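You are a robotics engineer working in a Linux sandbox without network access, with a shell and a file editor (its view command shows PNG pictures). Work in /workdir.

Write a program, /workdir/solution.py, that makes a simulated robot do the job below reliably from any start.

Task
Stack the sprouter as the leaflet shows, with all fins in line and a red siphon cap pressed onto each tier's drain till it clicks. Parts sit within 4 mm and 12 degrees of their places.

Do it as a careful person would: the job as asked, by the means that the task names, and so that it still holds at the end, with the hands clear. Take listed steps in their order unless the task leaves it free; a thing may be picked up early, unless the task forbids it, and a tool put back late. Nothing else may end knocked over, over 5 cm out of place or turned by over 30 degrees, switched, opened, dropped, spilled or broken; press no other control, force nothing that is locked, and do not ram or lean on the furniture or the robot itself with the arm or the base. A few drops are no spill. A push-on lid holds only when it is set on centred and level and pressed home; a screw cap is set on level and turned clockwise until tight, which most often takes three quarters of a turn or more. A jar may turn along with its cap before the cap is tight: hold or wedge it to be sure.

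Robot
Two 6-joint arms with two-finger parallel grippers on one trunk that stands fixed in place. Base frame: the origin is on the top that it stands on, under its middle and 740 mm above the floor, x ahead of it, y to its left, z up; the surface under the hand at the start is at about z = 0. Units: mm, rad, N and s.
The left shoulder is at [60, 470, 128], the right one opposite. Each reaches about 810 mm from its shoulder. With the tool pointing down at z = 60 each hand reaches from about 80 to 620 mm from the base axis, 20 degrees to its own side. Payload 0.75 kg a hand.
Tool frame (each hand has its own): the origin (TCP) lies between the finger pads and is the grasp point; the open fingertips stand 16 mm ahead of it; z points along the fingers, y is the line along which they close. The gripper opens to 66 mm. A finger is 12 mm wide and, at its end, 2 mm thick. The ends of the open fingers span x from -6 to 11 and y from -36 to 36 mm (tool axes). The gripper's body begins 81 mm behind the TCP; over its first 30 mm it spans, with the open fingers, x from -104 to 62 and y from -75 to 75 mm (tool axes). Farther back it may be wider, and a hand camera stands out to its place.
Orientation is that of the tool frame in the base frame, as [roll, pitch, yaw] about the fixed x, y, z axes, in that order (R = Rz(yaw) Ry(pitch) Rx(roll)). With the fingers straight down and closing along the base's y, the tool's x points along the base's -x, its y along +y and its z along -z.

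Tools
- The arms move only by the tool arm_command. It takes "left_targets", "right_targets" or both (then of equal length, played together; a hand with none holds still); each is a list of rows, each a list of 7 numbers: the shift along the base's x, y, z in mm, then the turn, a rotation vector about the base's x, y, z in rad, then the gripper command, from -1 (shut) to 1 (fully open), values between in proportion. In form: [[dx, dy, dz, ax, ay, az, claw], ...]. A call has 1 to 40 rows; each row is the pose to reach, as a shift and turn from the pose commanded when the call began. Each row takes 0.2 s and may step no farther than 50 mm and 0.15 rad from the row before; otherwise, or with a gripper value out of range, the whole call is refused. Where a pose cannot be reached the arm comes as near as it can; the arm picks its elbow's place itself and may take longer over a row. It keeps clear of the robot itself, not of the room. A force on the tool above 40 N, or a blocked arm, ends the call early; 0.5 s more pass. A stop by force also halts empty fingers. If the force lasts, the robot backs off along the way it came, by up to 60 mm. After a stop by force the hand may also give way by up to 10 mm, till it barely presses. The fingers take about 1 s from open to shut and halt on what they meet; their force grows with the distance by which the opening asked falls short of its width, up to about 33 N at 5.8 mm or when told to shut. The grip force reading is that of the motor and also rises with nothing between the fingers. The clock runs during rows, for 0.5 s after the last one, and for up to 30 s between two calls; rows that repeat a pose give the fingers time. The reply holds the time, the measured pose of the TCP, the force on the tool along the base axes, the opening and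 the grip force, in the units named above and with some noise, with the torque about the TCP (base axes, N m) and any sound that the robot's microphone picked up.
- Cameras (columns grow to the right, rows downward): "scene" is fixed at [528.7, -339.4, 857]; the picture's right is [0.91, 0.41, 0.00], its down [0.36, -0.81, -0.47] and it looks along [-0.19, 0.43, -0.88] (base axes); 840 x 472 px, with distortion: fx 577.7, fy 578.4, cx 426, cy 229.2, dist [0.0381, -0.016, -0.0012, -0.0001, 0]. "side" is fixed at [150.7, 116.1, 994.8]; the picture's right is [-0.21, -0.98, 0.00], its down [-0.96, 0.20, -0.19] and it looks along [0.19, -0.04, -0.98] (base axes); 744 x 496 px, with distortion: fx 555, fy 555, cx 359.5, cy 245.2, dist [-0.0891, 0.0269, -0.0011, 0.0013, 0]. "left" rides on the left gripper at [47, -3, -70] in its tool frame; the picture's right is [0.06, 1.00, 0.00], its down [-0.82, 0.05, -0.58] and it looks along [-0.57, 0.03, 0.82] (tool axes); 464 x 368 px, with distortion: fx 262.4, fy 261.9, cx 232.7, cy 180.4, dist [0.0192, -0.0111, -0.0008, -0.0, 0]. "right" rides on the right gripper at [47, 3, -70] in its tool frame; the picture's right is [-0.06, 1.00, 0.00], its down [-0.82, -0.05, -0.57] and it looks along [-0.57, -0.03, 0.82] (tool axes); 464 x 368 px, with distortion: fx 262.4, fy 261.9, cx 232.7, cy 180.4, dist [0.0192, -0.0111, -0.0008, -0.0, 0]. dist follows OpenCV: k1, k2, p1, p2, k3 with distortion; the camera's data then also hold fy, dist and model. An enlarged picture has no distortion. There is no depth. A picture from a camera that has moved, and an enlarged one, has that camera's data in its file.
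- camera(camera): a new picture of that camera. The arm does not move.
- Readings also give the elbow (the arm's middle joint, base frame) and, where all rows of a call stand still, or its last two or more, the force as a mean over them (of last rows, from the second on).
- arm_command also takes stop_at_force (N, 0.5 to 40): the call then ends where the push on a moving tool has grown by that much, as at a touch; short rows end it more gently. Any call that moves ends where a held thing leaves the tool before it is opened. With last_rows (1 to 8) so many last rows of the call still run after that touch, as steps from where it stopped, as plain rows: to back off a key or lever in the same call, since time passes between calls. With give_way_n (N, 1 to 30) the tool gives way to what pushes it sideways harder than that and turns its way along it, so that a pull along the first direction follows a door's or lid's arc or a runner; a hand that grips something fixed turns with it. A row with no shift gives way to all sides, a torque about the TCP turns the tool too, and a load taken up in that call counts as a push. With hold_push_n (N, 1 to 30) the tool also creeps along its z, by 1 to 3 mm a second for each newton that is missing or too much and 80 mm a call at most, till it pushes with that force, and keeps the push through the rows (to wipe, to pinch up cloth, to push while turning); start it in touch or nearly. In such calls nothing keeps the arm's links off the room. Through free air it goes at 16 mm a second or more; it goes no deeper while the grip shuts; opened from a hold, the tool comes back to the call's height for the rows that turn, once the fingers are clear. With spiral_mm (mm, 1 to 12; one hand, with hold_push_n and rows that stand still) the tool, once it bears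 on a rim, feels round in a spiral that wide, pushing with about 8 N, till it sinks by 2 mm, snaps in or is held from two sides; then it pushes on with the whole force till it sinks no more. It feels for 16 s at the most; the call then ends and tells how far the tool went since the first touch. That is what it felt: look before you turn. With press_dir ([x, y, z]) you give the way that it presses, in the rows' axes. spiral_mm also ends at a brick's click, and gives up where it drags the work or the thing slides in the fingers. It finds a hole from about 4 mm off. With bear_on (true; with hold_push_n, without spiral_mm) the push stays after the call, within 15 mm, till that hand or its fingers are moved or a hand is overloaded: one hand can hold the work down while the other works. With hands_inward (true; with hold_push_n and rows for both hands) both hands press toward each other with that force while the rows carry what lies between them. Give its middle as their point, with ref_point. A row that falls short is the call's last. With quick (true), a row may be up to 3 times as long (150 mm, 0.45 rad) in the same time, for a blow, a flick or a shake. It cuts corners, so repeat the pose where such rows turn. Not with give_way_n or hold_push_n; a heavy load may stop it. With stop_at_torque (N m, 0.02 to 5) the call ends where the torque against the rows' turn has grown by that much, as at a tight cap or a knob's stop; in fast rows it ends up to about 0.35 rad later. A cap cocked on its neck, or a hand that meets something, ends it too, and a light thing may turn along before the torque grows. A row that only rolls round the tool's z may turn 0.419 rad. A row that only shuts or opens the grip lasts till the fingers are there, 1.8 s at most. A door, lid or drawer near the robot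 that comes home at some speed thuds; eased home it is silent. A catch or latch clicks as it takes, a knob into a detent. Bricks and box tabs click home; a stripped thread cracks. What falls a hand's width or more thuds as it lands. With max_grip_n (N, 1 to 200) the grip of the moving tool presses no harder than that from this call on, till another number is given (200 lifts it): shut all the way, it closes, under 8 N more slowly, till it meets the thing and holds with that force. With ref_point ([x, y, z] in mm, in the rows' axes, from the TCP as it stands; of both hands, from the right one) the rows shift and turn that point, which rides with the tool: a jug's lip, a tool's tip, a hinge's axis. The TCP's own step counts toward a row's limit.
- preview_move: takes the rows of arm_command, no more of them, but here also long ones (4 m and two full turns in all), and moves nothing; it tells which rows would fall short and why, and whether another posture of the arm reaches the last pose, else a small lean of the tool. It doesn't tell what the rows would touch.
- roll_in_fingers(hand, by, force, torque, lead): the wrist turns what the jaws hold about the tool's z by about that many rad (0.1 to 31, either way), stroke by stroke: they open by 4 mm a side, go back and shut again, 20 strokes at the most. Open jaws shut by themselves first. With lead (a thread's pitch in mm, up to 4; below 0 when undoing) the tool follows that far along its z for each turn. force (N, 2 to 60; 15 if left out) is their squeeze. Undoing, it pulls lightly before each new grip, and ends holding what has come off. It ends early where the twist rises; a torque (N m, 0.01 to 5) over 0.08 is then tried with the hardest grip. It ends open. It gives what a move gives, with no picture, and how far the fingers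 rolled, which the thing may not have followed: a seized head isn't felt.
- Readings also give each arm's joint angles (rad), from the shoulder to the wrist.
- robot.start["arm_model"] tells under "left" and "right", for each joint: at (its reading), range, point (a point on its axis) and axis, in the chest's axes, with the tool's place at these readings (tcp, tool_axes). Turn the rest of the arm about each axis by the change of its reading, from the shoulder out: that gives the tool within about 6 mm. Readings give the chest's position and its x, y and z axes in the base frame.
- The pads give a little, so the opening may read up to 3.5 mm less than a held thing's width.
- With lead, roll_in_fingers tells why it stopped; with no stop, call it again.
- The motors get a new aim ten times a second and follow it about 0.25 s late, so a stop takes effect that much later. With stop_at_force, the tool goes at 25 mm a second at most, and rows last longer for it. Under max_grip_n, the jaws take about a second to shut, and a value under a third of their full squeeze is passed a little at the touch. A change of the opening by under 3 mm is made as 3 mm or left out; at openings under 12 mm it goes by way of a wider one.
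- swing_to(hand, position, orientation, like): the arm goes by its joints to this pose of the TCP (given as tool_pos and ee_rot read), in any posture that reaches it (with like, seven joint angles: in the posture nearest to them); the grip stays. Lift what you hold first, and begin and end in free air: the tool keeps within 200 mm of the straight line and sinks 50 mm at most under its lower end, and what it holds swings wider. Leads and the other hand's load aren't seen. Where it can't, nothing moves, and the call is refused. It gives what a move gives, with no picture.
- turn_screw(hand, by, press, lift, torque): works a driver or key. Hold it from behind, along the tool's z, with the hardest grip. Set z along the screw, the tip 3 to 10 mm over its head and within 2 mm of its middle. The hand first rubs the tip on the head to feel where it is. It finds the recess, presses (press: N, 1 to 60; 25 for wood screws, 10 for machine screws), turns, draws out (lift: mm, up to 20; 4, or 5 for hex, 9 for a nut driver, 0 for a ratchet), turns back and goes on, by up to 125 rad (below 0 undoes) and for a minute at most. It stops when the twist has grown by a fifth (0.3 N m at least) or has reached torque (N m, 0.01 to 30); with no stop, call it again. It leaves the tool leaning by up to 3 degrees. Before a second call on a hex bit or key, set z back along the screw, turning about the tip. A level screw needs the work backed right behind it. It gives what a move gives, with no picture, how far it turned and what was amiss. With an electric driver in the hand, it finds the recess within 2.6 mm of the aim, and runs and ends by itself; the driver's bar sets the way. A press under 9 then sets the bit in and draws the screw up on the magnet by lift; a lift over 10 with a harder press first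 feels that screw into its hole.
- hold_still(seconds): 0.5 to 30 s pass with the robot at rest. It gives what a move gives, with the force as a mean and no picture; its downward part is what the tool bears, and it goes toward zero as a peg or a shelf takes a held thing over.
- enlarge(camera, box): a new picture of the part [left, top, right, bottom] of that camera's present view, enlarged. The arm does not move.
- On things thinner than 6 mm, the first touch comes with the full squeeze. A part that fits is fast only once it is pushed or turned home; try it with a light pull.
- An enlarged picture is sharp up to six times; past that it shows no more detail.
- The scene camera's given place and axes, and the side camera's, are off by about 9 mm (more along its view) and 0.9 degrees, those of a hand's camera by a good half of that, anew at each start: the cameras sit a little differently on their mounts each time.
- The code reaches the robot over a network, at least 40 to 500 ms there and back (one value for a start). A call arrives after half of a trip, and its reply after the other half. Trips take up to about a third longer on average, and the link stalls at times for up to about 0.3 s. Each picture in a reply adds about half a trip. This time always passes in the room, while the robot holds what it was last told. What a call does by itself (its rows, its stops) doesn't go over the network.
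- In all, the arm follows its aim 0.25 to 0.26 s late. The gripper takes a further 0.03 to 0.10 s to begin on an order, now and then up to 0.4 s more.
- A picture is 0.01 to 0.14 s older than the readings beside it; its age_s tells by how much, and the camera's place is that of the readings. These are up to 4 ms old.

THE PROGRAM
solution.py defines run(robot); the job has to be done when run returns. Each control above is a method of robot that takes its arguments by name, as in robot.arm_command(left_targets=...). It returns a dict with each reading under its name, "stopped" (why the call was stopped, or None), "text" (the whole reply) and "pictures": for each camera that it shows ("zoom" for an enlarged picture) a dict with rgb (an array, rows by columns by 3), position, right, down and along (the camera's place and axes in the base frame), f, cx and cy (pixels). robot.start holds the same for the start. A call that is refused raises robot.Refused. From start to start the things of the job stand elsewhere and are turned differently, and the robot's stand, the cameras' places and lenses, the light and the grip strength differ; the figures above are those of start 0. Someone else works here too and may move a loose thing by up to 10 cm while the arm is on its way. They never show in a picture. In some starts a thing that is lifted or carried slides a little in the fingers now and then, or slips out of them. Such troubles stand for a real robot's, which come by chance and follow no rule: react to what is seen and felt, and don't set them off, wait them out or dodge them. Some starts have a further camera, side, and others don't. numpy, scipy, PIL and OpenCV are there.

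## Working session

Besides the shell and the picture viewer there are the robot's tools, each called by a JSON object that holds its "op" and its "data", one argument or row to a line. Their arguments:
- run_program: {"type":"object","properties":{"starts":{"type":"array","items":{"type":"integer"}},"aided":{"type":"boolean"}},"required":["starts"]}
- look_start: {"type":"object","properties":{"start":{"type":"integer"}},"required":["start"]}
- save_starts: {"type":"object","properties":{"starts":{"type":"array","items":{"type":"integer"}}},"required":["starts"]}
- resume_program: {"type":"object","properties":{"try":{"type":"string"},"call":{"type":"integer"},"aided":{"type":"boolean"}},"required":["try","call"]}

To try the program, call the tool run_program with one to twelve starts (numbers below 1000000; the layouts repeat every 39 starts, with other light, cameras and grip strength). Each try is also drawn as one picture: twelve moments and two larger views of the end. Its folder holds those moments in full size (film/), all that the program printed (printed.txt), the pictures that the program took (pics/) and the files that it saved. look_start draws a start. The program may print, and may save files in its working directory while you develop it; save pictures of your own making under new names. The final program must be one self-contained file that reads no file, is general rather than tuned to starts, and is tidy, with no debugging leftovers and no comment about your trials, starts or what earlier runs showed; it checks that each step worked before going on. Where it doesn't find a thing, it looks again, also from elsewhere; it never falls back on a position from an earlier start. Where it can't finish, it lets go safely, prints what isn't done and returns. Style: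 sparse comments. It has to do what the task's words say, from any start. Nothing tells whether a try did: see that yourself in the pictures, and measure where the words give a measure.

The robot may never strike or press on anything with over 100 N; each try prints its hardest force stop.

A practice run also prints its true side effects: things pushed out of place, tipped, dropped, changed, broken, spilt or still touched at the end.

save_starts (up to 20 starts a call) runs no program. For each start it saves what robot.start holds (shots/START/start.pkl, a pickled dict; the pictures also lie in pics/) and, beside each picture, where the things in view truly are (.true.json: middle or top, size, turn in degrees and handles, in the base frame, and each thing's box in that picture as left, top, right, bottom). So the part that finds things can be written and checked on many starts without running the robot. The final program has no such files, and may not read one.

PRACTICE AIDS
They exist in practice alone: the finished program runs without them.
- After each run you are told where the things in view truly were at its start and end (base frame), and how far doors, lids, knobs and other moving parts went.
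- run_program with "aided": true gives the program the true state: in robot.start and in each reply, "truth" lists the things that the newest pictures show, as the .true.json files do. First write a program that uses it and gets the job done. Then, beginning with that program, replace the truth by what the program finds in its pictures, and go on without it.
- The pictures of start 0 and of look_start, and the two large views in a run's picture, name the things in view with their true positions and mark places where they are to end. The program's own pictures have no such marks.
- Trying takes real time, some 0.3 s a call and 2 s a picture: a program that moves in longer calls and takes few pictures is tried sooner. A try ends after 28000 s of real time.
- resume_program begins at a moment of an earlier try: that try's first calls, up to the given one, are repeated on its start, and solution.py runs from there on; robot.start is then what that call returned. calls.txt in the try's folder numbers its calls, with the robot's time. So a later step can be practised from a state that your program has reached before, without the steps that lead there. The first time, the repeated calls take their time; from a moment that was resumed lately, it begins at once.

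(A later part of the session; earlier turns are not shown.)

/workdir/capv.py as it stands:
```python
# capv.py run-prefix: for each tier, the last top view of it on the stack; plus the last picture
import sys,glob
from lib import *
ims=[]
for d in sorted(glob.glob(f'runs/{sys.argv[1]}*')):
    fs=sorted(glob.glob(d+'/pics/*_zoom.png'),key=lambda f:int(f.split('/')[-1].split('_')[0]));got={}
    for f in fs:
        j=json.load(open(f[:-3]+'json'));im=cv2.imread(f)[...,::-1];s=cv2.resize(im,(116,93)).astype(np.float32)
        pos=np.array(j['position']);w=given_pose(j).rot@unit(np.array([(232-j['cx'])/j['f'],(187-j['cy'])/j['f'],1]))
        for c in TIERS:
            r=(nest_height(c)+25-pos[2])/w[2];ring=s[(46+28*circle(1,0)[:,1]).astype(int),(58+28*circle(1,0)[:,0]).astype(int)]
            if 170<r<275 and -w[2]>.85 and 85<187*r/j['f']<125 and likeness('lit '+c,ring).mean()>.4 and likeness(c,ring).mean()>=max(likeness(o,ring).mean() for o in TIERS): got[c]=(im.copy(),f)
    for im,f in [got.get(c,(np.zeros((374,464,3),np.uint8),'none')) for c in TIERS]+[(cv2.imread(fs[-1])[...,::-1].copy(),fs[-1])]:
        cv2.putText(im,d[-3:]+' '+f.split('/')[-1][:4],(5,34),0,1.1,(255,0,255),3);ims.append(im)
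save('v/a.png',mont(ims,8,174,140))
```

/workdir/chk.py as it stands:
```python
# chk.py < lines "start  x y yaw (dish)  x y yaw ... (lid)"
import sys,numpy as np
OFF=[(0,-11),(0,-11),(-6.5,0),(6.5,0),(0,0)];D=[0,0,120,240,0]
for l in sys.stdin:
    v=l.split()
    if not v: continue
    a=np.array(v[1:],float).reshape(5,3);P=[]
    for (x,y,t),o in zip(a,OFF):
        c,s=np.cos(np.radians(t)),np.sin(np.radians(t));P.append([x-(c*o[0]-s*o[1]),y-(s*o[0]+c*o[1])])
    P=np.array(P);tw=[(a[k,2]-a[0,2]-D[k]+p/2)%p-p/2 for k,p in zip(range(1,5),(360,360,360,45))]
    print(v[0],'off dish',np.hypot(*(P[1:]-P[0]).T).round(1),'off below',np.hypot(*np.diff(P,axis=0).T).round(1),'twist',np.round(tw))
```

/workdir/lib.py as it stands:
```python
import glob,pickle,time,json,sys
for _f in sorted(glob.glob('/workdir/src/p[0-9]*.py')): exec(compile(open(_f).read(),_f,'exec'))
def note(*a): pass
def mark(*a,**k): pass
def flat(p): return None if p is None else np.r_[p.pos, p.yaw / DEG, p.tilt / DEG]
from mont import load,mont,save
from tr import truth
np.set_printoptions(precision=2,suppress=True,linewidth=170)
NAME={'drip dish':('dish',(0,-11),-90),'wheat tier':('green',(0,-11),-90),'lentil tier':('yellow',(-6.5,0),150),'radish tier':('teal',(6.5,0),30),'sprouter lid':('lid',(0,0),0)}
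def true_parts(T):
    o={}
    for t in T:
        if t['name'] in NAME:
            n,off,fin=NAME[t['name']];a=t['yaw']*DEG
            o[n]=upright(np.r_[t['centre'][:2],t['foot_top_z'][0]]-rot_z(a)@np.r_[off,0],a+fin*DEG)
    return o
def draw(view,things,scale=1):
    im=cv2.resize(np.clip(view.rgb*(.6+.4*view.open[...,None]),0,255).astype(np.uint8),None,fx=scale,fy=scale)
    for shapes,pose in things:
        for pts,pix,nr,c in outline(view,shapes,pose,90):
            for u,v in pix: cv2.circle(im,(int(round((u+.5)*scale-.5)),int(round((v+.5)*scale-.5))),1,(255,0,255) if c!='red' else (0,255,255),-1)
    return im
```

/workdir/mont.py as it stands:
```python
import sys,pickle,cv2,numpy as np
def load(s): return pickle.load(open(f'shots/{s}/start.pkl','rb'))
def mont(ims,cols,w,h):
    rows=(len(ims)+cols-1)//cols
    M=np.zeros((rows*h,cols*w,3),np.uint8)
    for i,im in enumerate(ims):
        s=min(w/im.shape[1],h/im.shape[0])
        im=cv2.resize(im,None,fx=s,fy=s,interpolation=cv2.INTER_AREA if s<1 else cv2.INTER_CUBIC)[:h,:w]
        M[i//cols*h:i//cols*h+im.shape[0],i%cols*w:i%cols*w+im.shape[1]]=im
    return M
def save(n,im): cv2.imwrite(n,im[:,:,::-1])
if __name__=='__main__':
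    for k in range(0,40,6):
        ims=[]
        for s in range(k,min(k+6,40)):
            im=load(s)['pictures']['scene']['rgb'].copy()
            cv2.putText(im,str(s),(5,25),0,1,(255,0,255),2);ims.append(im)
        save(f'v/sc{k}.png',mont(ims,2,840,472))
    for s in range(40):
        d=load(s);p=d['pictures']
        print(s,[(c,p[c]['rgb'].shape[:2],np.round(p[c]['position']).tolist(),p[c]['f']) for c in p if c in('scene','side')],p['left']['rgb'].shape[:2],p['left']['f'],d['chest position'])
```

{"op": "run_program", "data": {
  "starts": [234,235,236,237,238,239,240,241,242,243],
  "aided": false
}}

```text
start 234: the program ran to its end; ended at 922 s after 623 calls; force stops 0; side effects: none; picture: runs/032_start234/film.png
truly, at the start (base frame, mm): drip dish middle [294.0, 61.0, 20.0], turned -80.0 degrees; wheat tier middle [304.0, -117.0, 21.0], turned -88.0 degrees; lentil tier middle [475.0, 194.0, 21.0], turned -40.0 degrees; radish tier middle [164.0, 267.0, 21.0], turned -56.0 degrees; sprouter lid middle [479.0, 9.0, 17.0], turned -93.0 degrees; siphon cap middle [525.0, -160.0, 9.0], turned 75.0 degrees; siphon cap middle [469.0, -93.0, 9.0], turned -7.0 degrees; siphon cap middle [338.0, 234.0, 9.0], turned 24.0 degrees; pineapple cube middle [319.0, -255.0, 25.0], turned -89.0 degrees; carrot stub middle [382.0, -254.0, 19.0], turned -89.0 degrees; apple wedge middle [253.0, -252.0, 18.0], turned -68.0 degrees; cucumber round middle [445.0, -252.0, 24.0], turned -69.0 degrees; pineapple cube middle [318.0, -326.0, 25.0], turned -66.0 degrees; carrot stub middle [381.0, -325.0, 19.0], turned -111.0 degrees; kale floret middle [510.0, -252.0, 23.0], turned -85.0 degrees; shallow foil pan middle [382.0, -325.0,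 11.0], turned -90.0 degrees
truly, at the end (base frame, mm): drip dish middle [294.0, 61.0, 20.0], turned -80.0 degrees; wheat tier middle [294.0, 60.0, 54.0], turned -79.0 degrees; lentil tier middle [299.0, 58.0, 89.0], turned 42.0 degrees; radish tier middle [298.0, 63.0, 124.0], turned 162.0 degrees; sprouter lid middle [304.0, 62.0, 155.0], turned -123.0 degrees; apple wedge middle [256.0, -397.0, 18.0], turned -109.0 degrees; pineapple cube middle [316.0, -395.0, 25.0], turned -105.0 degrees; carrot stub middle [382.0, -395.0, 19.0], turned -70.0 degrees; pineapple cube middle [318.0, -326.0, 25.0], turned -66.0 degrees; apple wedge middle [253.0, -326.0, 18.0], turned -108.0 degrees; week box middle [324.0, -650.0, 30.0], turned -90.0 degrees; carrot stub middle [381.0, -325.0, 19.0], turned -111.0 degrees; cucumber round middle [445.0, -397.0, 24.0], turned -70.0 degrees; shallow foil pan middle [382.0, -325.0, 11.0], turned -90.0 degrees; pineapple cube middle [319.0, -255.0, 25.0], turned -89.0 degrees; apple wedge middle [253.0, -252.0, 18.0], turned -68.0 degrees
The green tier's cap clicked home.
The yellow tier's cap clicked home.
The teal tier's cap clicked home.
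The sprouter is stacked.

start 235: the program ran to its end; ended at 985 s after 586 calls; force stops 0; side effects: none; picture: runs/032_start235/film.png
truly, at the start (base frame, mm): drip dish middle [299.0, 81.0, 20.0], turned -90.0 degrees; wheat tier middle [177.0, -94.0, 21.0], turned 116.0 degrees; lentil tier middle [475.0, 194.0, 21.0], turned -40.0 degrees; radish tier middle [141.0, 258.0, 21.0], turned -58.0 degrees; sprouter lid middle [458.0, 12.0, 17.0], turned -93.0 degrees; siphon cap middle [506.0, -142.0, 9.0], turned -131.0 degrees; siphon cap middle [342.0, -155.0, 9.0], turned 46.0 degrees; siphon cap middle [408.0, 404.0, 9.0], turned 52.0 degrees; pineapple cube middle [319.0, -255.0, 25.0], turned -89.0 degrees; carrot stub middle [381.0, -254.0, 19.0], turned -89.0 degrees; apple wedge middle [253.0, -252.0, 18.0], turned -68.0 degrees; cucumber round middle [445.0, -252.0, 24.0], turned -69.0 degrees; pineapple cube middle [318.0, -326.0, 25.0], turned -66.0 degrees; carrot stub middle [381.0, -325.0, 19.0], turned -111.0 degrees; kale floret middle [510.0, -253.0, 23.0], turned -85.0 degrees; apple wedge middle [253.0, -326.0, 18.0], turned -108.0 degrees
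truly, at the end (base frame, mm): drip dish middle [299.0, 81.0, 20.0], turned -90.0 degrees; wheat tier middle [299.0, 81.0, 54.0], turned -90.0 degrees; lentil tier middle [305.0, 78.0, 89.0], turned 30.0 degrees; radish tier middle [305.0, 84.0, 124.0], turned 150.0 degrees; sprouter lid middle [310.0, 82.0, 155.0], turned -136.0 degrees; siphon cap middle [295.0, 54.0, 123.0], turned 13.0 degrees; apple wedge middle [255.0, -397.0, 18.0], turned -109.0 degrees; pineapple cube middle [316.0, -395.0, 25.0], turned -105.0 degrees; apple wedge middle [253.0, -326.0, 18.0], turned -108.0 degrees; pineapple cube middle [318.0, -326.0, 25.0], turned -66.0 degrees; carrot stub middle [382.0, -395.0, 19.0], turned -70.0 degrees; week box middle [324.0, -650.0, 30.0], turned -90.0 degrees; carrot stub middle [381.0, -325.0, 19.0], turned -111.0 degrees; cucumber round middle [445.0, -397.0, 24.0], turned -70.0 degrees; shallow foil pan middle [382.0, -325.0, 11.0], turned -90.0 degrees; apple wedge middle [253.0, -252.0, 18.0], turned -68.0 degrees
The green tier's cap clicked home.
The yellow tier's cap clicked home.
The teal tier's cap clicked home.
The sprouter is stacked.

start 236: the program ran to its end; ended at 984 s after 642 calls; force stops 0; side effects: none; picture: runs/032_start236/film.png
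truly, at the start (base frame, mm): drip dish middle [279.0, 172.0, 20.0], turned -79.0 degrees; wheat tier middle [193.0, -45.0, 21.0], turned -102.0 degrees; lentil tier middle [475.0, 244.0, 21.0], turned -40.0 degrees; radish tier middle [248.0, 411.0, 21.0], turned -179.0 degrees; sprouter lid middle [474.0, 40.0, 17.0], turned -96.0 degrees; siphon cap middle [405.0, -109.0, 9.0], turned -132.0 degrees; siphon cap middle [467.0, -90.0, 9.0], turned 23.0 degrees; siphon cap middle [507.0, 427.0, 9.0], turned -128.0 degrees; pineapple cube middle [319.0, -205.0, 25.0], turned -89.0 degrees; apple wedge middle [253.0, -202.0, 18.0], turned -68.0 degrees; carrot stub middle [382.0, -204.0, 19.0], turned -89.0 degrees; cucumber round middle [445.0, -202.0, 24.0], turned -69.0 degrees; pineapple cube middle [318.0, -276.0, 25.0], turned -66.0 degrees; sprouter leaflet middle [669.0, 150.0, 133.0], turned -90.0 degrees; apple wedge middle [253.0, -276.0, 18.0], turned -108.0 degrees; carrot stub middle [381.0, -275.0, 19.0], turned -111.0 degrees
truly, at the end (base frame, mm): drip dish middle [279.0, 173.0, 20.0], turned -79.0 degrees; wheat tier middle [279.0, 173.0, 54.0], turned -79.0 degrees; lentil tier middle [284.0, 171.0, 89.0], turned 41.0 degrees; radish tier middle [283.0, 176.0, 124.0], turned 161.0 degrees; sprouter lid middle [290.0, 175.0, 155.0], turned -124.0 degrees; siphon cap middle [279.0, 145.0, 123.0], turned 19.0 degrees; week box middle [324.0, -600.0, 30.0], turned -90.0 degrees; apple wedge middle [256.0, -347.0, 18.0], turned -109.0 degrees; pineapple cube middle [316.0, -345.0, 25.0], turned -105.0 degrees; carrot stub middle [382.0, -345.0, 19.0], turned -70.0 degrees; pineapple cube middle [318.0, -276.0, 25.0], turned -66.0 degrees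; apple wedge middle [253.0, -276.0, 18.0], turned -108.0 degrees; cucumber round middle [445.0, -347.0, 24.0], turned -70.0 degrees; carrot stub middle [381.0, -275.0, 19.0], turned -111.0 degrees; shallow foil pan middle [382.0, -275.0, 11.0], turned -90.0 degrees; pineapple cube middle [319.0, -205.0, 25.0], turned -89.0 degrees
The green tier's cap clicked home.
The yellow tier's cap clicked home.
The teal tier's cap clicked home.
The sprouter is stacked.

start 237: the program ran to its end; ended at 1012 s after 696 calls; force stops 0; side effects: none; picture: runs/032_start237/film.png
truly, at the start (base frame, mm): drip dish middle [285.0, 129.0, 20.0], turned -91.0 degrees; wheat tier middle [306.0, -78.0, 21.0], turned -70.0 degrees; lentil tier middle [475.0, 194.0, 21.0], turned -40.0 degrees; radish tier middle [261.0, 330.0, 21.0], turned 165.0 degrees; sprouter lid middle [491.0, 19.0, 17.0], turned -90.0 degrees; siphon cap middle [578.0, -151.0, 9.0], turned 20.0 degrees; siphon cap middle [484.0, -135.0, 9.0], turned 169.0 degrees; siphon cap middle [492.0, 323.0, 9.0], turned 116.0 degrees; pineapple cube middle [319.0, -255.0, 25.0], turned -89.0 degrees; carrot stub middle [381.0, -254.0, 19.0], turned -89.0 degrees; cucumber round middle [445.0, -252.0, 24.0], turned -69.0 degrees; apple wedge middle [253.0, -252.0, 18.0], turned -68.0 degrees; kale floret middle [510.0, -253.0, 23.0], turned -85.0 degrees; carrot stub middle [381.0, -325.0, 19.0], turned -111.0 degrees; pineapple cube middle [318.0, -326.0, 25.0], turned -66.0 degrees; shallow foil pan middle [382.0, -325.0, 11.0], turned -90.0 degrees
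truly, at the end (base frame, mm): drip dish middle [285.0, 129.0, 20.0], turned -91.0 degrees; wheat tier middle [284.0, 129.0, 54.0], turned -91.0 degrees; lentil tier middle [290.0, 125.0, 89.0], turned 30.0 degrees; radish tier middle [290.0, 133.0, 124.0], turned 149.0 degrees; sprouter lid middle [297.0, 130.0, 155.0], turned -90.0 degrees; apple wedge middle [255.0, -397.0, 18.0], turned -109.0 degrees; pineapple cube middle [316.0, -395.0, 25.0], turned -105.0 degrees; apple wedge middle [253.0, -326.0, 18.0], turned -108.0 degrees; pineapple cube middle [318.0, -326.0, 25.0], turned -66.0 degrees; carrot stub middle [382.0, -395.0, 19.0], turned -70.0 degrees; week box middle [324.0, -650.0, 30.0], turned -90.0 degrees; carrot stub middle [381.0, -325.0, 19.0], turned -111.0 degrees; cucumber round middle [445.0, -397.0, 24.0], turned -70.0 degrees; shallow foil pan middle [382.0, -325.0, 11.0], turned -90.0 degrees; apple wedge middle [253.0, -252.0, 18.0], turned -68.0 degrees; pineapple cube middle [319.0, -255.0, 25.0], turned -89.0 degrees
The green tier's cap clicked home.
Trying again: the yellow part has been moved.
The yellow tier's cap clicked home.
The teal tier's cap clicked home.
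The sprouter is stacked.

start 238: the program ran to its end; ended at 901 s after 637 calls; force stops 0; side effects: none; picture: runs/032_start238/film.png
truly, at the start (base frame, mm): drip dish middle [292.0, 146.0, 20.0], turned -90.0 degrees; wheat tier middle [276.0, -23.0, 21.0], turned -64.0 degrees; lentil tier middle [475.0, 244.0, 21.0], turned -40.0 degrees; radish tier middle [180.0, 330.0, 21.0], turned -2.0 degrees; sprouter lid middle [479.0, 49.0, 17.0], turned -93.0 degrees; siphon cap middle [527.0, -108.0, 9.0], turned 13.0 degrees; siphon cap middle [425.0, -95.0, 9.0], turned 86.0 degrees; siphon cap middle [286.0, 349.0, 9.0], turned -177.0 degrees; carrot stub middle [382.0, -345.0, 19.0], turned -70.0 degrees; cucumber round middle [445.0, -347.0, 24.0], turned -70.0 degrees; week box middle [324.0, -600.0, 30.0], turned -90.0 degrees; kale floret middle [510.0, -348.0, 23.0], turned -108.0 degrees; carrot stub middle [381.0, -275.0, 19.0], turned -111.0 degrees; cucumber round middle [446.0, -274.0, 24.0], turned -103.0 degrees; pineapple cube middle [318.0, -276.0, 25.0], turned -66.0 degrees; shallow foil pan middle [382.0, -275.0, 11.0], turned -90.0 degrees
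truly, at the end (base frame, mm): drip dish middle [292.0, 146.0, 20.0], turned -90.0 degrees; wheat tier middle [293.0, 144.0, 54.0], turned -87.0 degrees; lentil tier middle [298.0, 141.0, 89.0], turned 32.0 degrees; radish tier middle [299.0, 148.0, 124.0], turned 151.0 degrees; sprouter lid middle [305.0, 145.0, 155.0], turned -89.0 degrees; siphon cap middle [289.0, 117.0, 123.0], turned 96.0 degrees; week box middle [324.0, -600.0, 30.0], turned -90.0 degrees; apple wedge middle [255.0, -347.0, 18.0], turned -109.0 degrees; pineapple cube middle [316.0, -345.0, 25.0], turned -105.0 degrees; carrot stub middle [382.0, -345.0, 19.0], turned -70.0 degrees; apple wedge middle [253.0, -276.0, 18.0], turned -108.0 degrees; pineapple cube middle [318.0, -276.0, 25.0], turned -66.0 degrees; cucumber round middle [445.0, -347.0, 24.0], turned -70.0 degrees; carrot stub middle [381.0, -275.0, 19.0], turned -111.0 degrees; shallow foil pan middle [382.0, -275.0, 11.0], turned -90.0 degrees; apple wedge middle [253.0, -202.0, 18.0], turned -68.0 degrees
The green tier's cap clicked home.
The yellow tier's cap clicked home.
The teal tier's cap clicked home.
The sprouter is stacked.

start 239: the program ran to its end; ended at 1107 s after 717 calls; force stops 0; side effects: none; picture: runs/032_start239/film.png
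truly, at the start (base frame, mm): drip dish middle [290.0, 109.0, 20.0], turned -97.0 degrees; wheat tier middle [205.0, -66.0, 21.0], turned -91.0 degrees; lentil tier middle [475.0, 194.0, 21.0], turned -40.0 degrees; radish tier middle [218.0, 322.0, 21.0], turned -169.0 degrees; sprouter lid middle [456.0, 14.0, 17.0], turned -91.0 degrees; siphon cap middle [330.0, -7.0, 9.0], turned 65.0 degrees; siphon cap middle [524.0, -113.0, 9.0], turned 62.0 degrees; siphon cap middle [441.0, 321.0, 9.0], turned -85.0 degrees; pineapple cube middle [319.0, -255.0, 25.0], turned -89.0 degrees; carrot stub middle [382.0, -254.0, 19.0], turned -89.0 degrees; cucumber round middle [445.0, -252.0, 24.0], turned -69.0 degrees; apple wedge middle [253.0, -252.0, 18.0], turned -68.0 degrees; kale floret middle [510.0, -252.0, 23.0], turned -85.0 degrees; pineapple cube middle [318.0, -326.0, 25.0], turned -66.0 degrees; carrot stub middle [381.0, -325.0, 19.0], turned -111.0 degrees; shallow foil pan middle [382.0, -325.0, 11.0], turned -90.0 degrees
truly, at the end (base frame, mm): drip dish middle [290.0, 109.0, 20.0], turned -97.0 degrees; wheat tier middle [290.0, 108.0, 54.0], turned -96.0 degrees; lentil tier middle [296.0, 106.0, 89.0], turned 23.0 degrees; radish tier middle [296.0, 112.0, 124.0], turned 143.0 degrees; sprouter lid middle [300.0, 107.0, 155.0], turned -97.0 degrees; apple wedge middle [256.0, -397.0, 18.0], turned -109.0 degrees; pineapple cube middle [316.0, -395.0, 25.0], turned -105.0 degrees; apple wedge middle [253.0, -326.0, 18.0], turned -108.0 degrees; pineapple cube middle [318.0, -326.0, 25.0], turned -66.0 degrees; carrot stub middle [382.0, -395.0, 19.0], turned -70.0 degrees; week box middle [324.0, -650.0, 30.0], turned -90.0 degrees; carrot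 stub middle [381.0, -325.0, 19.0], turned -111.0 degrees; cucumber round middle [445.0, -397.0, 24.0], turned -70.0 degrees; shallow foil pan middle [382.0, -325.0, 11.0], turned -90.0 degrees; apple wedge middle [253.0, -252.0, 18.0], turned -68.0 degrees; pineapple cube middle [319.0, -255.0, 25.0], turned -89.0 degrees
The green tier's cap clicked home.
The yellow tier's cap clicked home.
The teal tier's cap clicked home.
The sprouter is stacked.

start 240: the program ran to its end; ended at 873 s after 621 calls; force stops 0; side effects: none; picture: runs/032_start240/film.png
truly, at the start (base frame, mm): drip dish middle [295.0, 124.0, 20.0], turned -93.0 degrees; wheat tier middle [278.0, -54.0, 21.0], turned -97.0 degrees; lentil tier middle [475.0, 194.0, 21.0], turned -40.0 degrees; radish tier middle [200.0, 337.0, 21.0], turned -114.0 degrees; sprouter lid middle [474.0, -3.0, 17.0], turned -107.0 degrees; siphon cap middle [459.0, -121.0, 9.0], turned -34.0 degrees; siphon cap middle [532.0, -138.0, 9.0], turned 62.0 degrees; siphon cap middle [425.0, 374.0, 9.0], turned -170.0 degrees; pineapple cube middle [319.0, -255.0, 25.0], turned -89.0 degrees; carrot stub middle [382.0, -254.0, 19.0], turned -89.0 degrees; apple wedge middle [253.0, -252.0, 18.0], turned -68.0 degrees; cucumber round middle [445.0, -252.0, 24.0], turned -69.0 degrees; pineapple cube middle [318.0, -326.0, 25.0], turned -66.0 degrees; carrot stub middle [381.0, -325.0, 19.0], turned -111.0 degrees; kale floret middle [510.0, -252.0, 23.0], turned -85.0 degrees; apple wedge middle [253.0, -326.0, 18.0], turned -108.0 degrees
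truly, at the end (base frame, mm): drip dish middle [295.0, 125.0, 20.0], turned -93.0 degrees; wheat tier middle [295.0, 126.0, 54.0], turned -94.0 degrees; lentil tier middle [300.0, 121.0, 89.0], turned 26.0 degrees; radish tier middle [300.0, 127.0, 124.0], turned 143.0 degrees; sprouter lid middle [305.0, 123.0, 155.0], turned -139.0 degrees; siphon cap middle [287.0, 98.0, 123.0], turned 18.0 degrees; apple wedge middle [256.0, -397.0, 18.0], turned -109.0 degrees; pineapple cube middle [316.0, -395.0, 25.0], turned -105.0 degrees; apple wedge middle [253.0, -326.0, 18.0], turned -108.0 degrees; pineapple cube middle [318.0, -326.0, 25.0], turned -66.0 degrees; carrot stub middle [382.0, -395.0, 19.0], turned -70.0 degrees; week box middle [324.0, -650.0, 30.0], turned -90.0 degrees; carrot stub middle [381.0, -325.0, 19.0], turned -111.0 degrees; cucumber round middle [445.0, -397.0, 24.0], turned -70.0 degrees; shallow foil pan middle [382.0, -325.0, 11.0], turned -90.0 degrees; apple wedge middle [253.0, -252.0, 18.0], turned -68.0 degrees
The green tier's cap clicked home.
Trying again: the left arm stopped: stopped in row 5 (left hand): the held thing left the tool; the commanded pose is now the measured one.
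The yellow tier's cap clicked home.
The teal tier's cap clicked home.
The sprouter is stacked.

start 241: the program ran to its end; ended at 1106 s after 659 calls; force stops 0; side effects: none; picture: runs/032_start241/film.png
truly, at the start (base frame, mm): drip dish middle [273.0, 138.0, 20.0], turned -71.0 degrees; wheat tier middle [185.0, -91.0, 21.0], turned -66.0 degrees; lentil tier middle [475.0, 194.0, 21.0], turned -40.0 degrees; radish tier middle [288.0, 427.0, 21.0], turned 3.0 degrees; sprouter lid middle [480.0, 7.0, 17.0], turned -94.0 degrees; siphon cap middle [382.0, -101.0, 9.0], turned 132.0 degrees; siphon cap middle [429.0, -98.0, 9.0], turned 133.0 degrees; siphon cap middle [429.0, 390.0, 9.0], turned -172.0 degrees; pineapple cube middle [319.0, -255.0, 25.0], turned -89.0 degrees; apple wedge middle [253.0, -252.0, 18.0], turned -68.0 degrees; carrot stub middle [382.0, -254.0, 19.0], turned -89.0 degrees; cucumber round middle [445.0, -252.0, 24.0], turned -69.0 degrees; pineapple cube middle [318.0, -326.0, 25.0], turned -66.0 degrees; apple wedge middle [253.0, -326.0, 18.0], turned -108.0 degrees; carrot stub middle [381.0, -325.0, 19.0], turned -111.0 degrees; shallow foil pan middle [382.0, -325.0, 11.0], turned -90.0 degrees
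truly, at the end (base frame, mm): drip dish middle [273.0, 138.0, 20.0], turned -71.0 degrees; wheat tier middle [272.0, 138.0, 54.0], turned -72.0 degrees; lentil tier middle [278.0, 136.0, 89.0], turned 48.0 degrees; radish tier middle [276.0, 143.0, 124.0], turned 168.0 degrees; sprouter lid middle [283.0, 142.0, 155.0], turned -117.0 degrees; siphon cap middle [276.0, 111.0, 123.0], turned -31.0 degrees; apple wedge middle [256.0, -397.0, 18.0], turned -109.0 degrees; pineapple cube middle [316.0, -395.0, 25.0], turned -105.0 degrees; apple wedge middle [253.0, -326.0, 18.0], turned -108.0 degrees; pineapple cube middle [318.0, -326.0, 25.0], turned -66.0 degrees; carrot stub middle [382.0, -395.0, 19.0], turned -70.0 degrees; week box middle [324.0, -650.0, 30.0], turned -90.0 degrees; carrot stub middle [381.0, -325.0, 19.0], turned -111.0 degrees; cucumber round middle [445.0, -397.0, 24.0], turned -70.0 degrees; shallow foil pan middle [382.0, -325.0, 11.0], turned -90.0 degrees; apple wedge middle [253.0, -252.0, 18.0], turned -68.0 degrees
The green tier's cap clicked home.
Trying again: the yellow part has been moved.
The yellow tier's cap clicked home.
The teal tier's cap clicked home.
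The sprouter is stacked.

start 242: the program ran to its end; ended at 1151 s after 742 calls; force stops 0; side effects: none; picture: runs/032_start242/film.png
truly, at the start (base frame, mm): drip dish middle [304.0, 100.0, 20.0], turned -90.0 degrees; wheat tier middle [158.0, -80.0, 21.0], turned -138.0 degrees; lentil tier middle [463.0, 276.0, 21.0], turned -49.0 degrees; radish tier middle [264.0, 305.0, 21.0], turned -23.0 degrees; sprouter lid middle [423.0, -66.0, 17.0], turned -96.0 degrees; siphon cap middle [536.0, -100.0, 9.0], turned 102.0 degrees; siphon cap middle [597.0, -161.0, 9.0], turned 77.0 degrees; siphon cap middle [393.0, 454.0, 9.0], turned -92.0 degrees; pineapple cube middle [319.0, -255.0, 25.0], turned -89.0 degrees; carrot stub middle [382.0, -254.0, 19.0], turned -89.0 degrees; cucumber round middle [445.0, -252.0, 24.0], turned -69.0 degrees; kale floret middle [510.0, -252.0, 23.0], turned -85.0 degrees; pineapple cube middle [318.0, -326.0, 25.0], turned -66.0 degrees; carrot stub middle [381.0, -325.0, 19.0], turned -111.0 degrees; shallow foil pan middle [382.0, -325.0, 11.0], turned -90.0 degrees; cucumber round middle [446.0, -324.0, 24.0], turned -103.0 degrees
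truly, at the end (base frame, mm): drip dish middle [303.0, 101.0, 20.0], turned -90.0 degrees; wheat tier middle [302.0, 102.0, 54.0], turned -90.0 degrees; lentil tier middle [307.0, 99.0, 89.0], turned 29.0 degrees; radish tier middle [307.0, 105.0, 124.0], turned 150.0 degrees; sprouter lid middle [313.0, 100.0, 155.0], turned -46.0 degrees; apple wedge middle [256.0, -397.0, 18.0], turned -109.0 degrees; pineapple cube middle [316.0, -395.0, 25.0], turned -105.0 degrees; apple wedge middle [253.0, -326.0, 18.0], turned -108.0 degrees; pineapple cube middle [318.0, -326.0, 25.0], turned -66.0 degrees; carrot stub middle [382.0, -395.0, 19.0], turned -70.0 degrees; week box middle [324.0, -650.0, 30.0], turned -90.0 degrees; carrot stub middle [381.0, -325.0, 19.0], turned -111.0 degrees; cucumber round middle [445.0, -397.0, 24.0], turned -70.0 degrees; shallow foil pan middle [382.0, -325.0, 11.0], turned -90.0 degrees; pineapple cube middle [319.0, -255.0, 25.0], turned -89.0 degrees; apple wedge middle [253.0, -252.0, 18.0], turned -68.0 degrees
The green tier's cap clicked home.
The yellow tier's cap clicked home.
The teal tier's cap clicked home.
The sprouter is stacked.

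start 243: the program ran to its end; ended at 1092 s after 681 calls; force stops 0; side effects: none; picture: runs/032_start243/film.png
truly, at the start (base frame, mm): drip dish middle [279.0, 112.0, 20.0], turned -73.0 degrees; wheat tier middle [281.0, -84.0, 21.0], turned -62.0 degrees; lentil tier middle [475.0, 194.0, 21.0], turned -40.0 degrees; radish tier middle [302.0, 402.0, 21.0], turned 20.0 degrees; sprouter lid middle [477.0, -8.0, 17.0], turned -98.0 degrees; siphon cap middle [420.0, -146.0, 9.0], turned -96.0 degrees; siphon cap middle [471.0, -142.0, 9.0], turned 128.0 degrees; siphon cap middle [494.0, 346.0, 9.0], turned -9.0 degrees; pineapple cube middle [319.0, -255.0, 25.0], turned -89.0 degrees; carrot stub middle [382.0, -254.0, 19.0], turned -89.0 degrees; cucumber round middle [445.0, -252.0, 24.0], turned -69.0 degrees; apple wedge middle [253.0, -252.0, 18.0], turned -68.0 degrees; kale floret middle [510.0, -252.0, 23.0], turned -85.0 degrees; pineapple cube middle [318.0, -326.0, 25.0], turned -66.0 degrees; carrot stub middle [381.0, -325.0, 19.0], turned -111.0 degrees; shallow foil pan middle [382.0, -325.0, 11.0], turned -90.0 degrees
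truly, at the end (base frame, mm): drip dish middle [279.0, 112.0, 20.0], turned -73.0 degrees; wheat tier middle [278.0, 112.0, 54.0], turned -74.0 degrees; lentil tier middle [285.0, 110.0, 89.0], turned 47.0 degrees; radish tier middle [284.0, 117.0, 124.0], turned 167.0 degrees; sprouter lid middle [290.0, 114.0, 155.0], turned -118.0 degrees; apple wedge middle [256.0, -397.0, 18.0], turned -109.0 degrees; pineapple cube middle [316.0, -395.0, 25.0], turned -105.0 degrees; apple wedge middle [253.0, -326.0, 18.0], turned -108.0 degrees; pineapple cube middle [318.0, -326.0, 25.0], turned -66.0 degrees; carrot stub middle [382.0, -395.0, 19.0], turned -70.0 degrees; week box middle [324.0, -650.0, 30.0], turned -90.0 degrees; carrot stub middle [381.0, -325.0, 19.0], turned -111.0 degrees; cucumber round middle [445.0, -397.0, 24.0], turned -70.0 degrees; shallow foil pan middle [382.0, -325.0, 11.0], turned -90.0 degrees; apple wedge middle [253.0, -252.0, 18.0], turned -68.0 degrees; pineapple cube middle [319.0, -255.0, 25.0], turned -89.0 degrees
The green tier's cap clicked home.
The yellow tier's cap clicked home.
The teal tier's cap clicked home.
The sprouter is stacked.
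```

```bash
cd /workdir && python3 chk.py <<'E'
234 294 61 -80 294 60 -79 299 58 42 298 63 162 304 62 -123
235 299 81 -90 299 81 -90 305 78 30 305 84 150 310 82 -136
236 279 173 -79 279 173 -79 284 171 41 283 176 161 290 175 -124
237 285 129 -91 284 129 -91 290 125 30 290 133 149 297 130 -90
238 292 146 -90 293 144 -87 298 141 32 299 148 151 305 145 -89
239 290 109 -97 290 108 -96 296 106 23 296 112 143 300 107 -97
240 295 125 -93 295 126 -94 300 121 26 300 127 143 305 123 -139
241 273 138 -71 272 138 -72 278 136 48 276 143 168 283 142 -117
242 303 101 -90 302 102 -90 307 99 29 307 105 150 313 100 -46
243 279 112 -73 278 112 -74 285 110 47 284 117 167 290 114 -118
E
python3 capv.py 032; ls runs/032_start240; cat runs/032_start240/printed.txt; grep -n -i -E "left the tool|thud|stopped" runs/032_start240/calls.txt | head
```

```text
234 off dish [0.8 1.1 2.  1.2] off below [0.8 1.  1.4 1. ] twist [1. 2. 2. 2.]
235 off dish [0.  0.7 0.7 1. ] off below [0.  0.7 0.5 1.4] twist [ 0.  0.  0. -1.]
236 off dish [0.  0.9 1.4 0.2] off below [0.  0.9 1.4 1.4] twist [0. 0. 0. 0.]
237 off dish [1.  0.7 0.9 1.6] off below [1.  0.8 1.4 1.5] twist [0. 1. 0. 1.]
238 off dish [1.7 1.6 2.  2.2] off below [1.7 0.5 1.2 0.3] twist [3. 2. 1. 1.]
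239 off dish [0.8 1.4 0.5 1.1] off below [0.8 2.  0.9 1.6] twist [1. 0. 0. 0.]
240 off dish [0.8 0.6 1.6 1.7] off below [0.8 1.4 1.  0.2] twist [-1. -1. -4. -1.]
241 off dish [1.  1.3 1.  0.6] off below [1.  0.6 0.8 0.7] twist [-1. -1. -1. -1.]
242 off dish [1.4 1.7 1.6 1.4] off below [1.4 0.3 0.4 1.8] twist [ 0. -1.  0. -1.]
243 off dish [1.  0.5 0.9 1.3] off below [1.  0.9 1.2 1.6] twist [-1.  0.  0.  0.]
calls.txt
film
film.png
pics
printed.txt
solution.py
The green tier's cap clicked home.
Trying again: the left arm stopped: stopped in row 5 (left hand): the held thing left the tool; the commanded pose is now the measured one.
The yellow tier's cap clicked home.
The teal tier's cap clicked home.
The sprouter is stacked.
```

View /workdir/v/a.png

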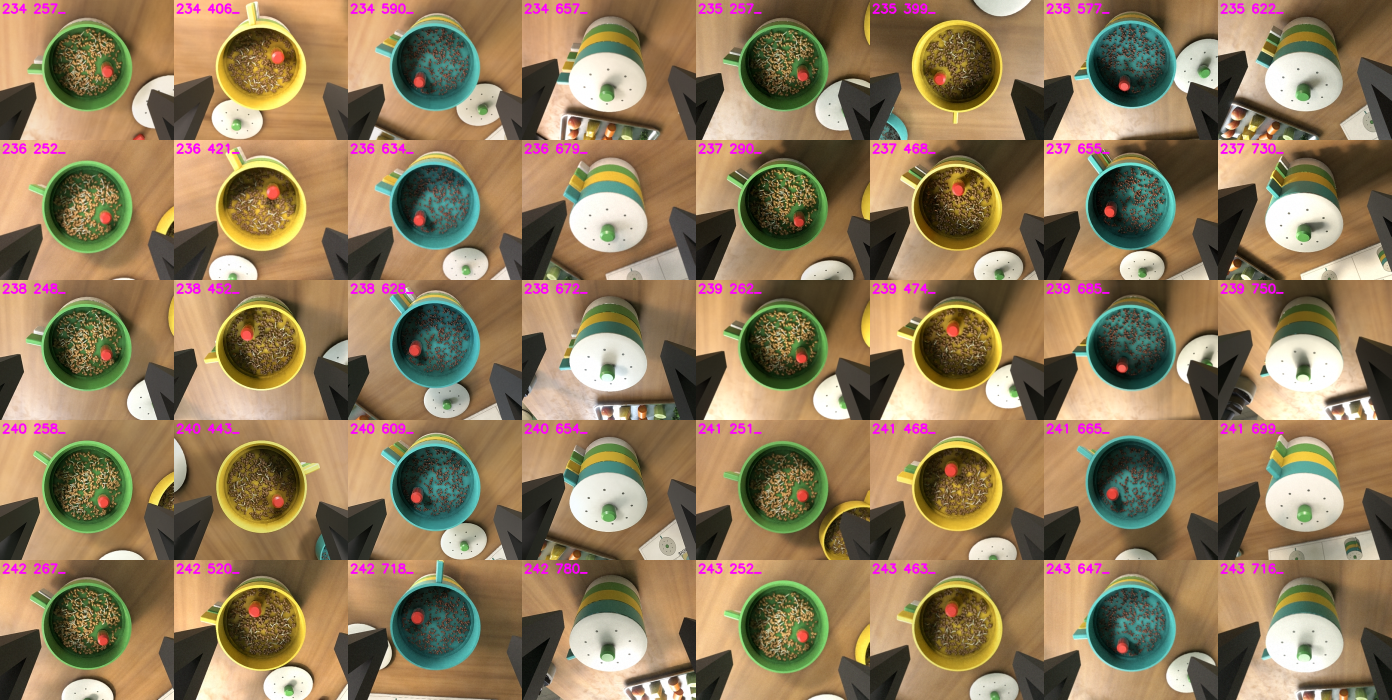

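View /workdir/runs/032_start240/film.png

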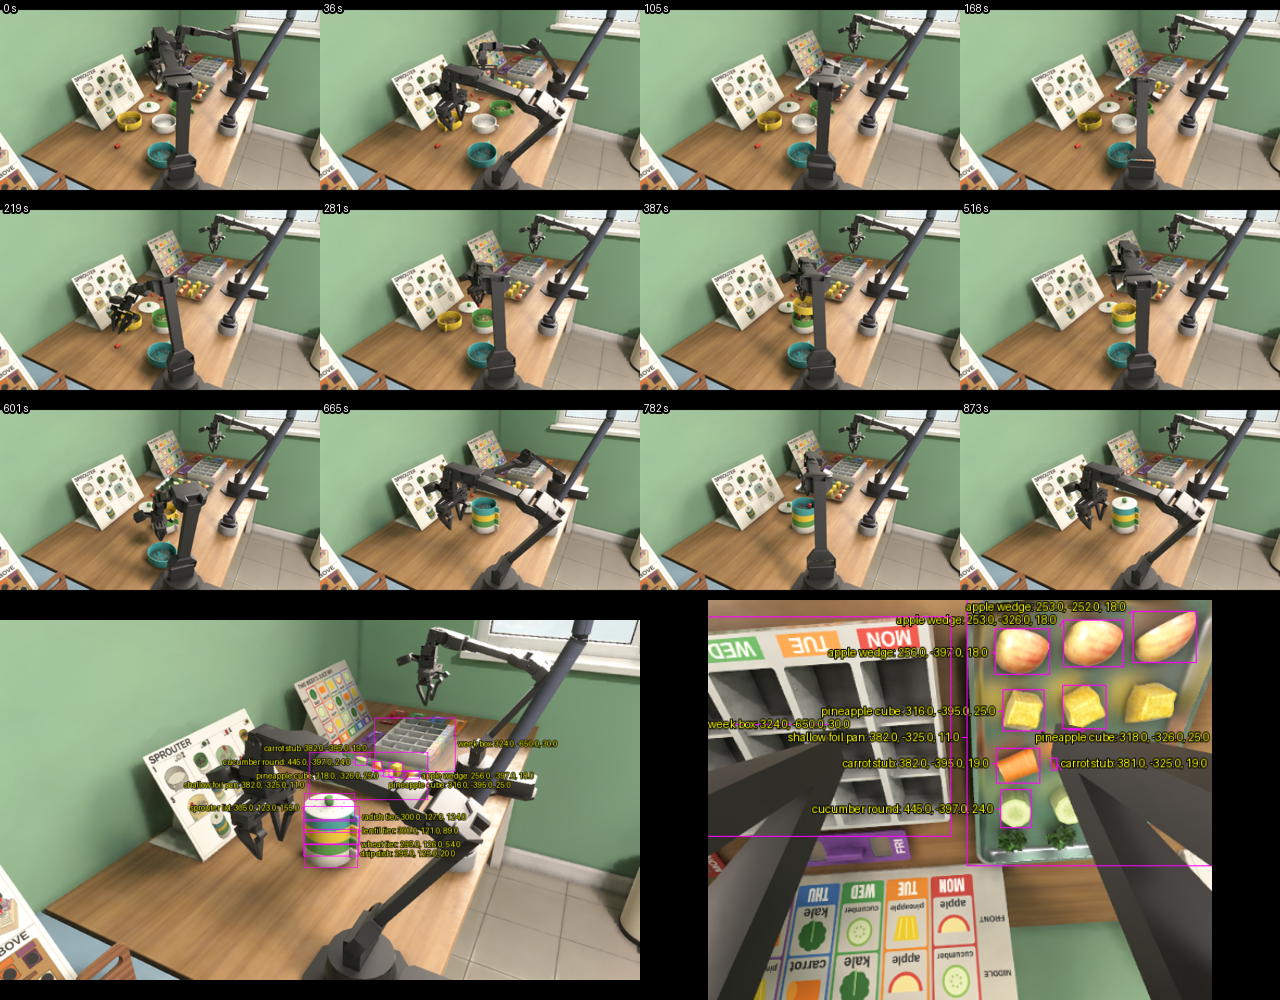

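```bash
cd /workdir && head -5 runs/032_start240/calls.txt; wc -l runs/032_start240/calls.txt; ls runs/032_start240/film
```

```text
1 3.6 s arm_command
2 7.8 s arm_command
3 8.6 s arm_command
4 8.7 s camera
5 8.8 s camera
621 runs/032_start240/calls.txt
00_0s.png
01_36s.png
02_105s.png
03_168s.png
04_219s.png
05_281s.png
06_387s.png
07_516s.png
08_601s.png
09_665s.png
10_782s.png
11_873s.png
```

```bash
cd /workdir; cat lv.py; ls runs/032_start240/pics/*.png | sed 's/.*\///; s/.png//' | sort -n | awk -F_ '$1>=255 && $1<=470' | tr '\n' ' '
```

```text
# lv.py run cols w h n1 n2 ... : pictures of calls n (as numbered in notes.txt) -> v/a.png
import sys,glob,pickle
from mont import *
def log(run): return [x for x in pickle.load(open(sorted(glob.glob(f'runs/{run}*'))[0]+'/log.pkl','rb')) if x[0]!='mark']
if __name__=='__main__':
    L=log(sys.argv[1]);ims=[]
    for n in map(int,sys.argv[5:]):
        while not L[n][2].get('pictures'): n-=1
        for k,p in L[n][2]['pictures'].items():
            im=p['rgb'].copy();cv2.putText(im,f'{n} {k}',(3,14),0,.5,(255,0,255),1);ims.append(im)
    save('v/a.png',mont(ims,*map(int,sys.argv[2:5])));print(len(ims))
255_zoom 257_left 258_zoom 262_scene 263_side 264_left 272_scene 273_side 274_left 296_left 297_zoom 302_right 303_zoom 308_scene 309_side 310_right 311_zoom 323_scene 324_side 333_right 334_zoom 339_scene 340_side 341_right 342_zoom 353_scene 354_side 367_right 368_zoom 373_left 374_zoom 375_left 382_scene 383_side 384_left 385_zoom 401_left 402_zoom 429_left 430_zoom 432_left 433_zoom 436_left 437_zoom 439_left 440_zoom 442_left 443_zoom 447_scene 448_side 449_left 459_scene 460_side 461_left 
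```

```bash
cd /workdir && python3 - <<'E'
from mont import *
import cv2
ims=[]
for n in "272_scene 296_left 302_right 308_scene 333_right 339_scene 353_scene 367_right 373_left 375_left 382_scene 384_left 401_left 402_zoom 429_left 430_zoom 432_left 436_left 439_left 442_left".split():
    im=cv2.imread(f'runs/032_start240/pics/{n}.png')[...,::-1].copy();cv2.putText(im,n,(5,30),0,1,(255,0,255),2);ims.append(im)
save('v/a.png',mont(ims,5,290,220))
E
sed -n '400,432p' runs/032_start240/calls.txt | tr '\n' ';'
```

```text
400 582.1 s enlarge;401 585.5 s arm_command;402 585.6 s camera;403 585.7 s enlarge;404 589.3 s arm_command;405 589.4 s camera;406 589.6 s enlarge;407 593.7 s arm_command;408 593.8 s camera;409 594.1 s enlarge;410 598.0 s arm_command;411 599.6 s arm_command;412 600.6 s arm_command;413 600.7 s camera;414 600.8 s camera;415 601.6 s camera;416 603.5 s arm_command;417 604.5 s arm_command;418 605.4 s arm_command;419 606.8 s arm_command;420 608.0 s arm_command;421 610.4 s arm_command;422 614.6 s arm_command;423 618.8 s arm_command;424 620.8 s arm_command;425 620.8 s camera;426 621.0 s camera;427 621.6 s camera;428 623.2 s arm_command;429 624.6 s arm_command;430 625.6 s arm_command;431 626.6 s arm_command;432 627.6 s arm_command;
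```

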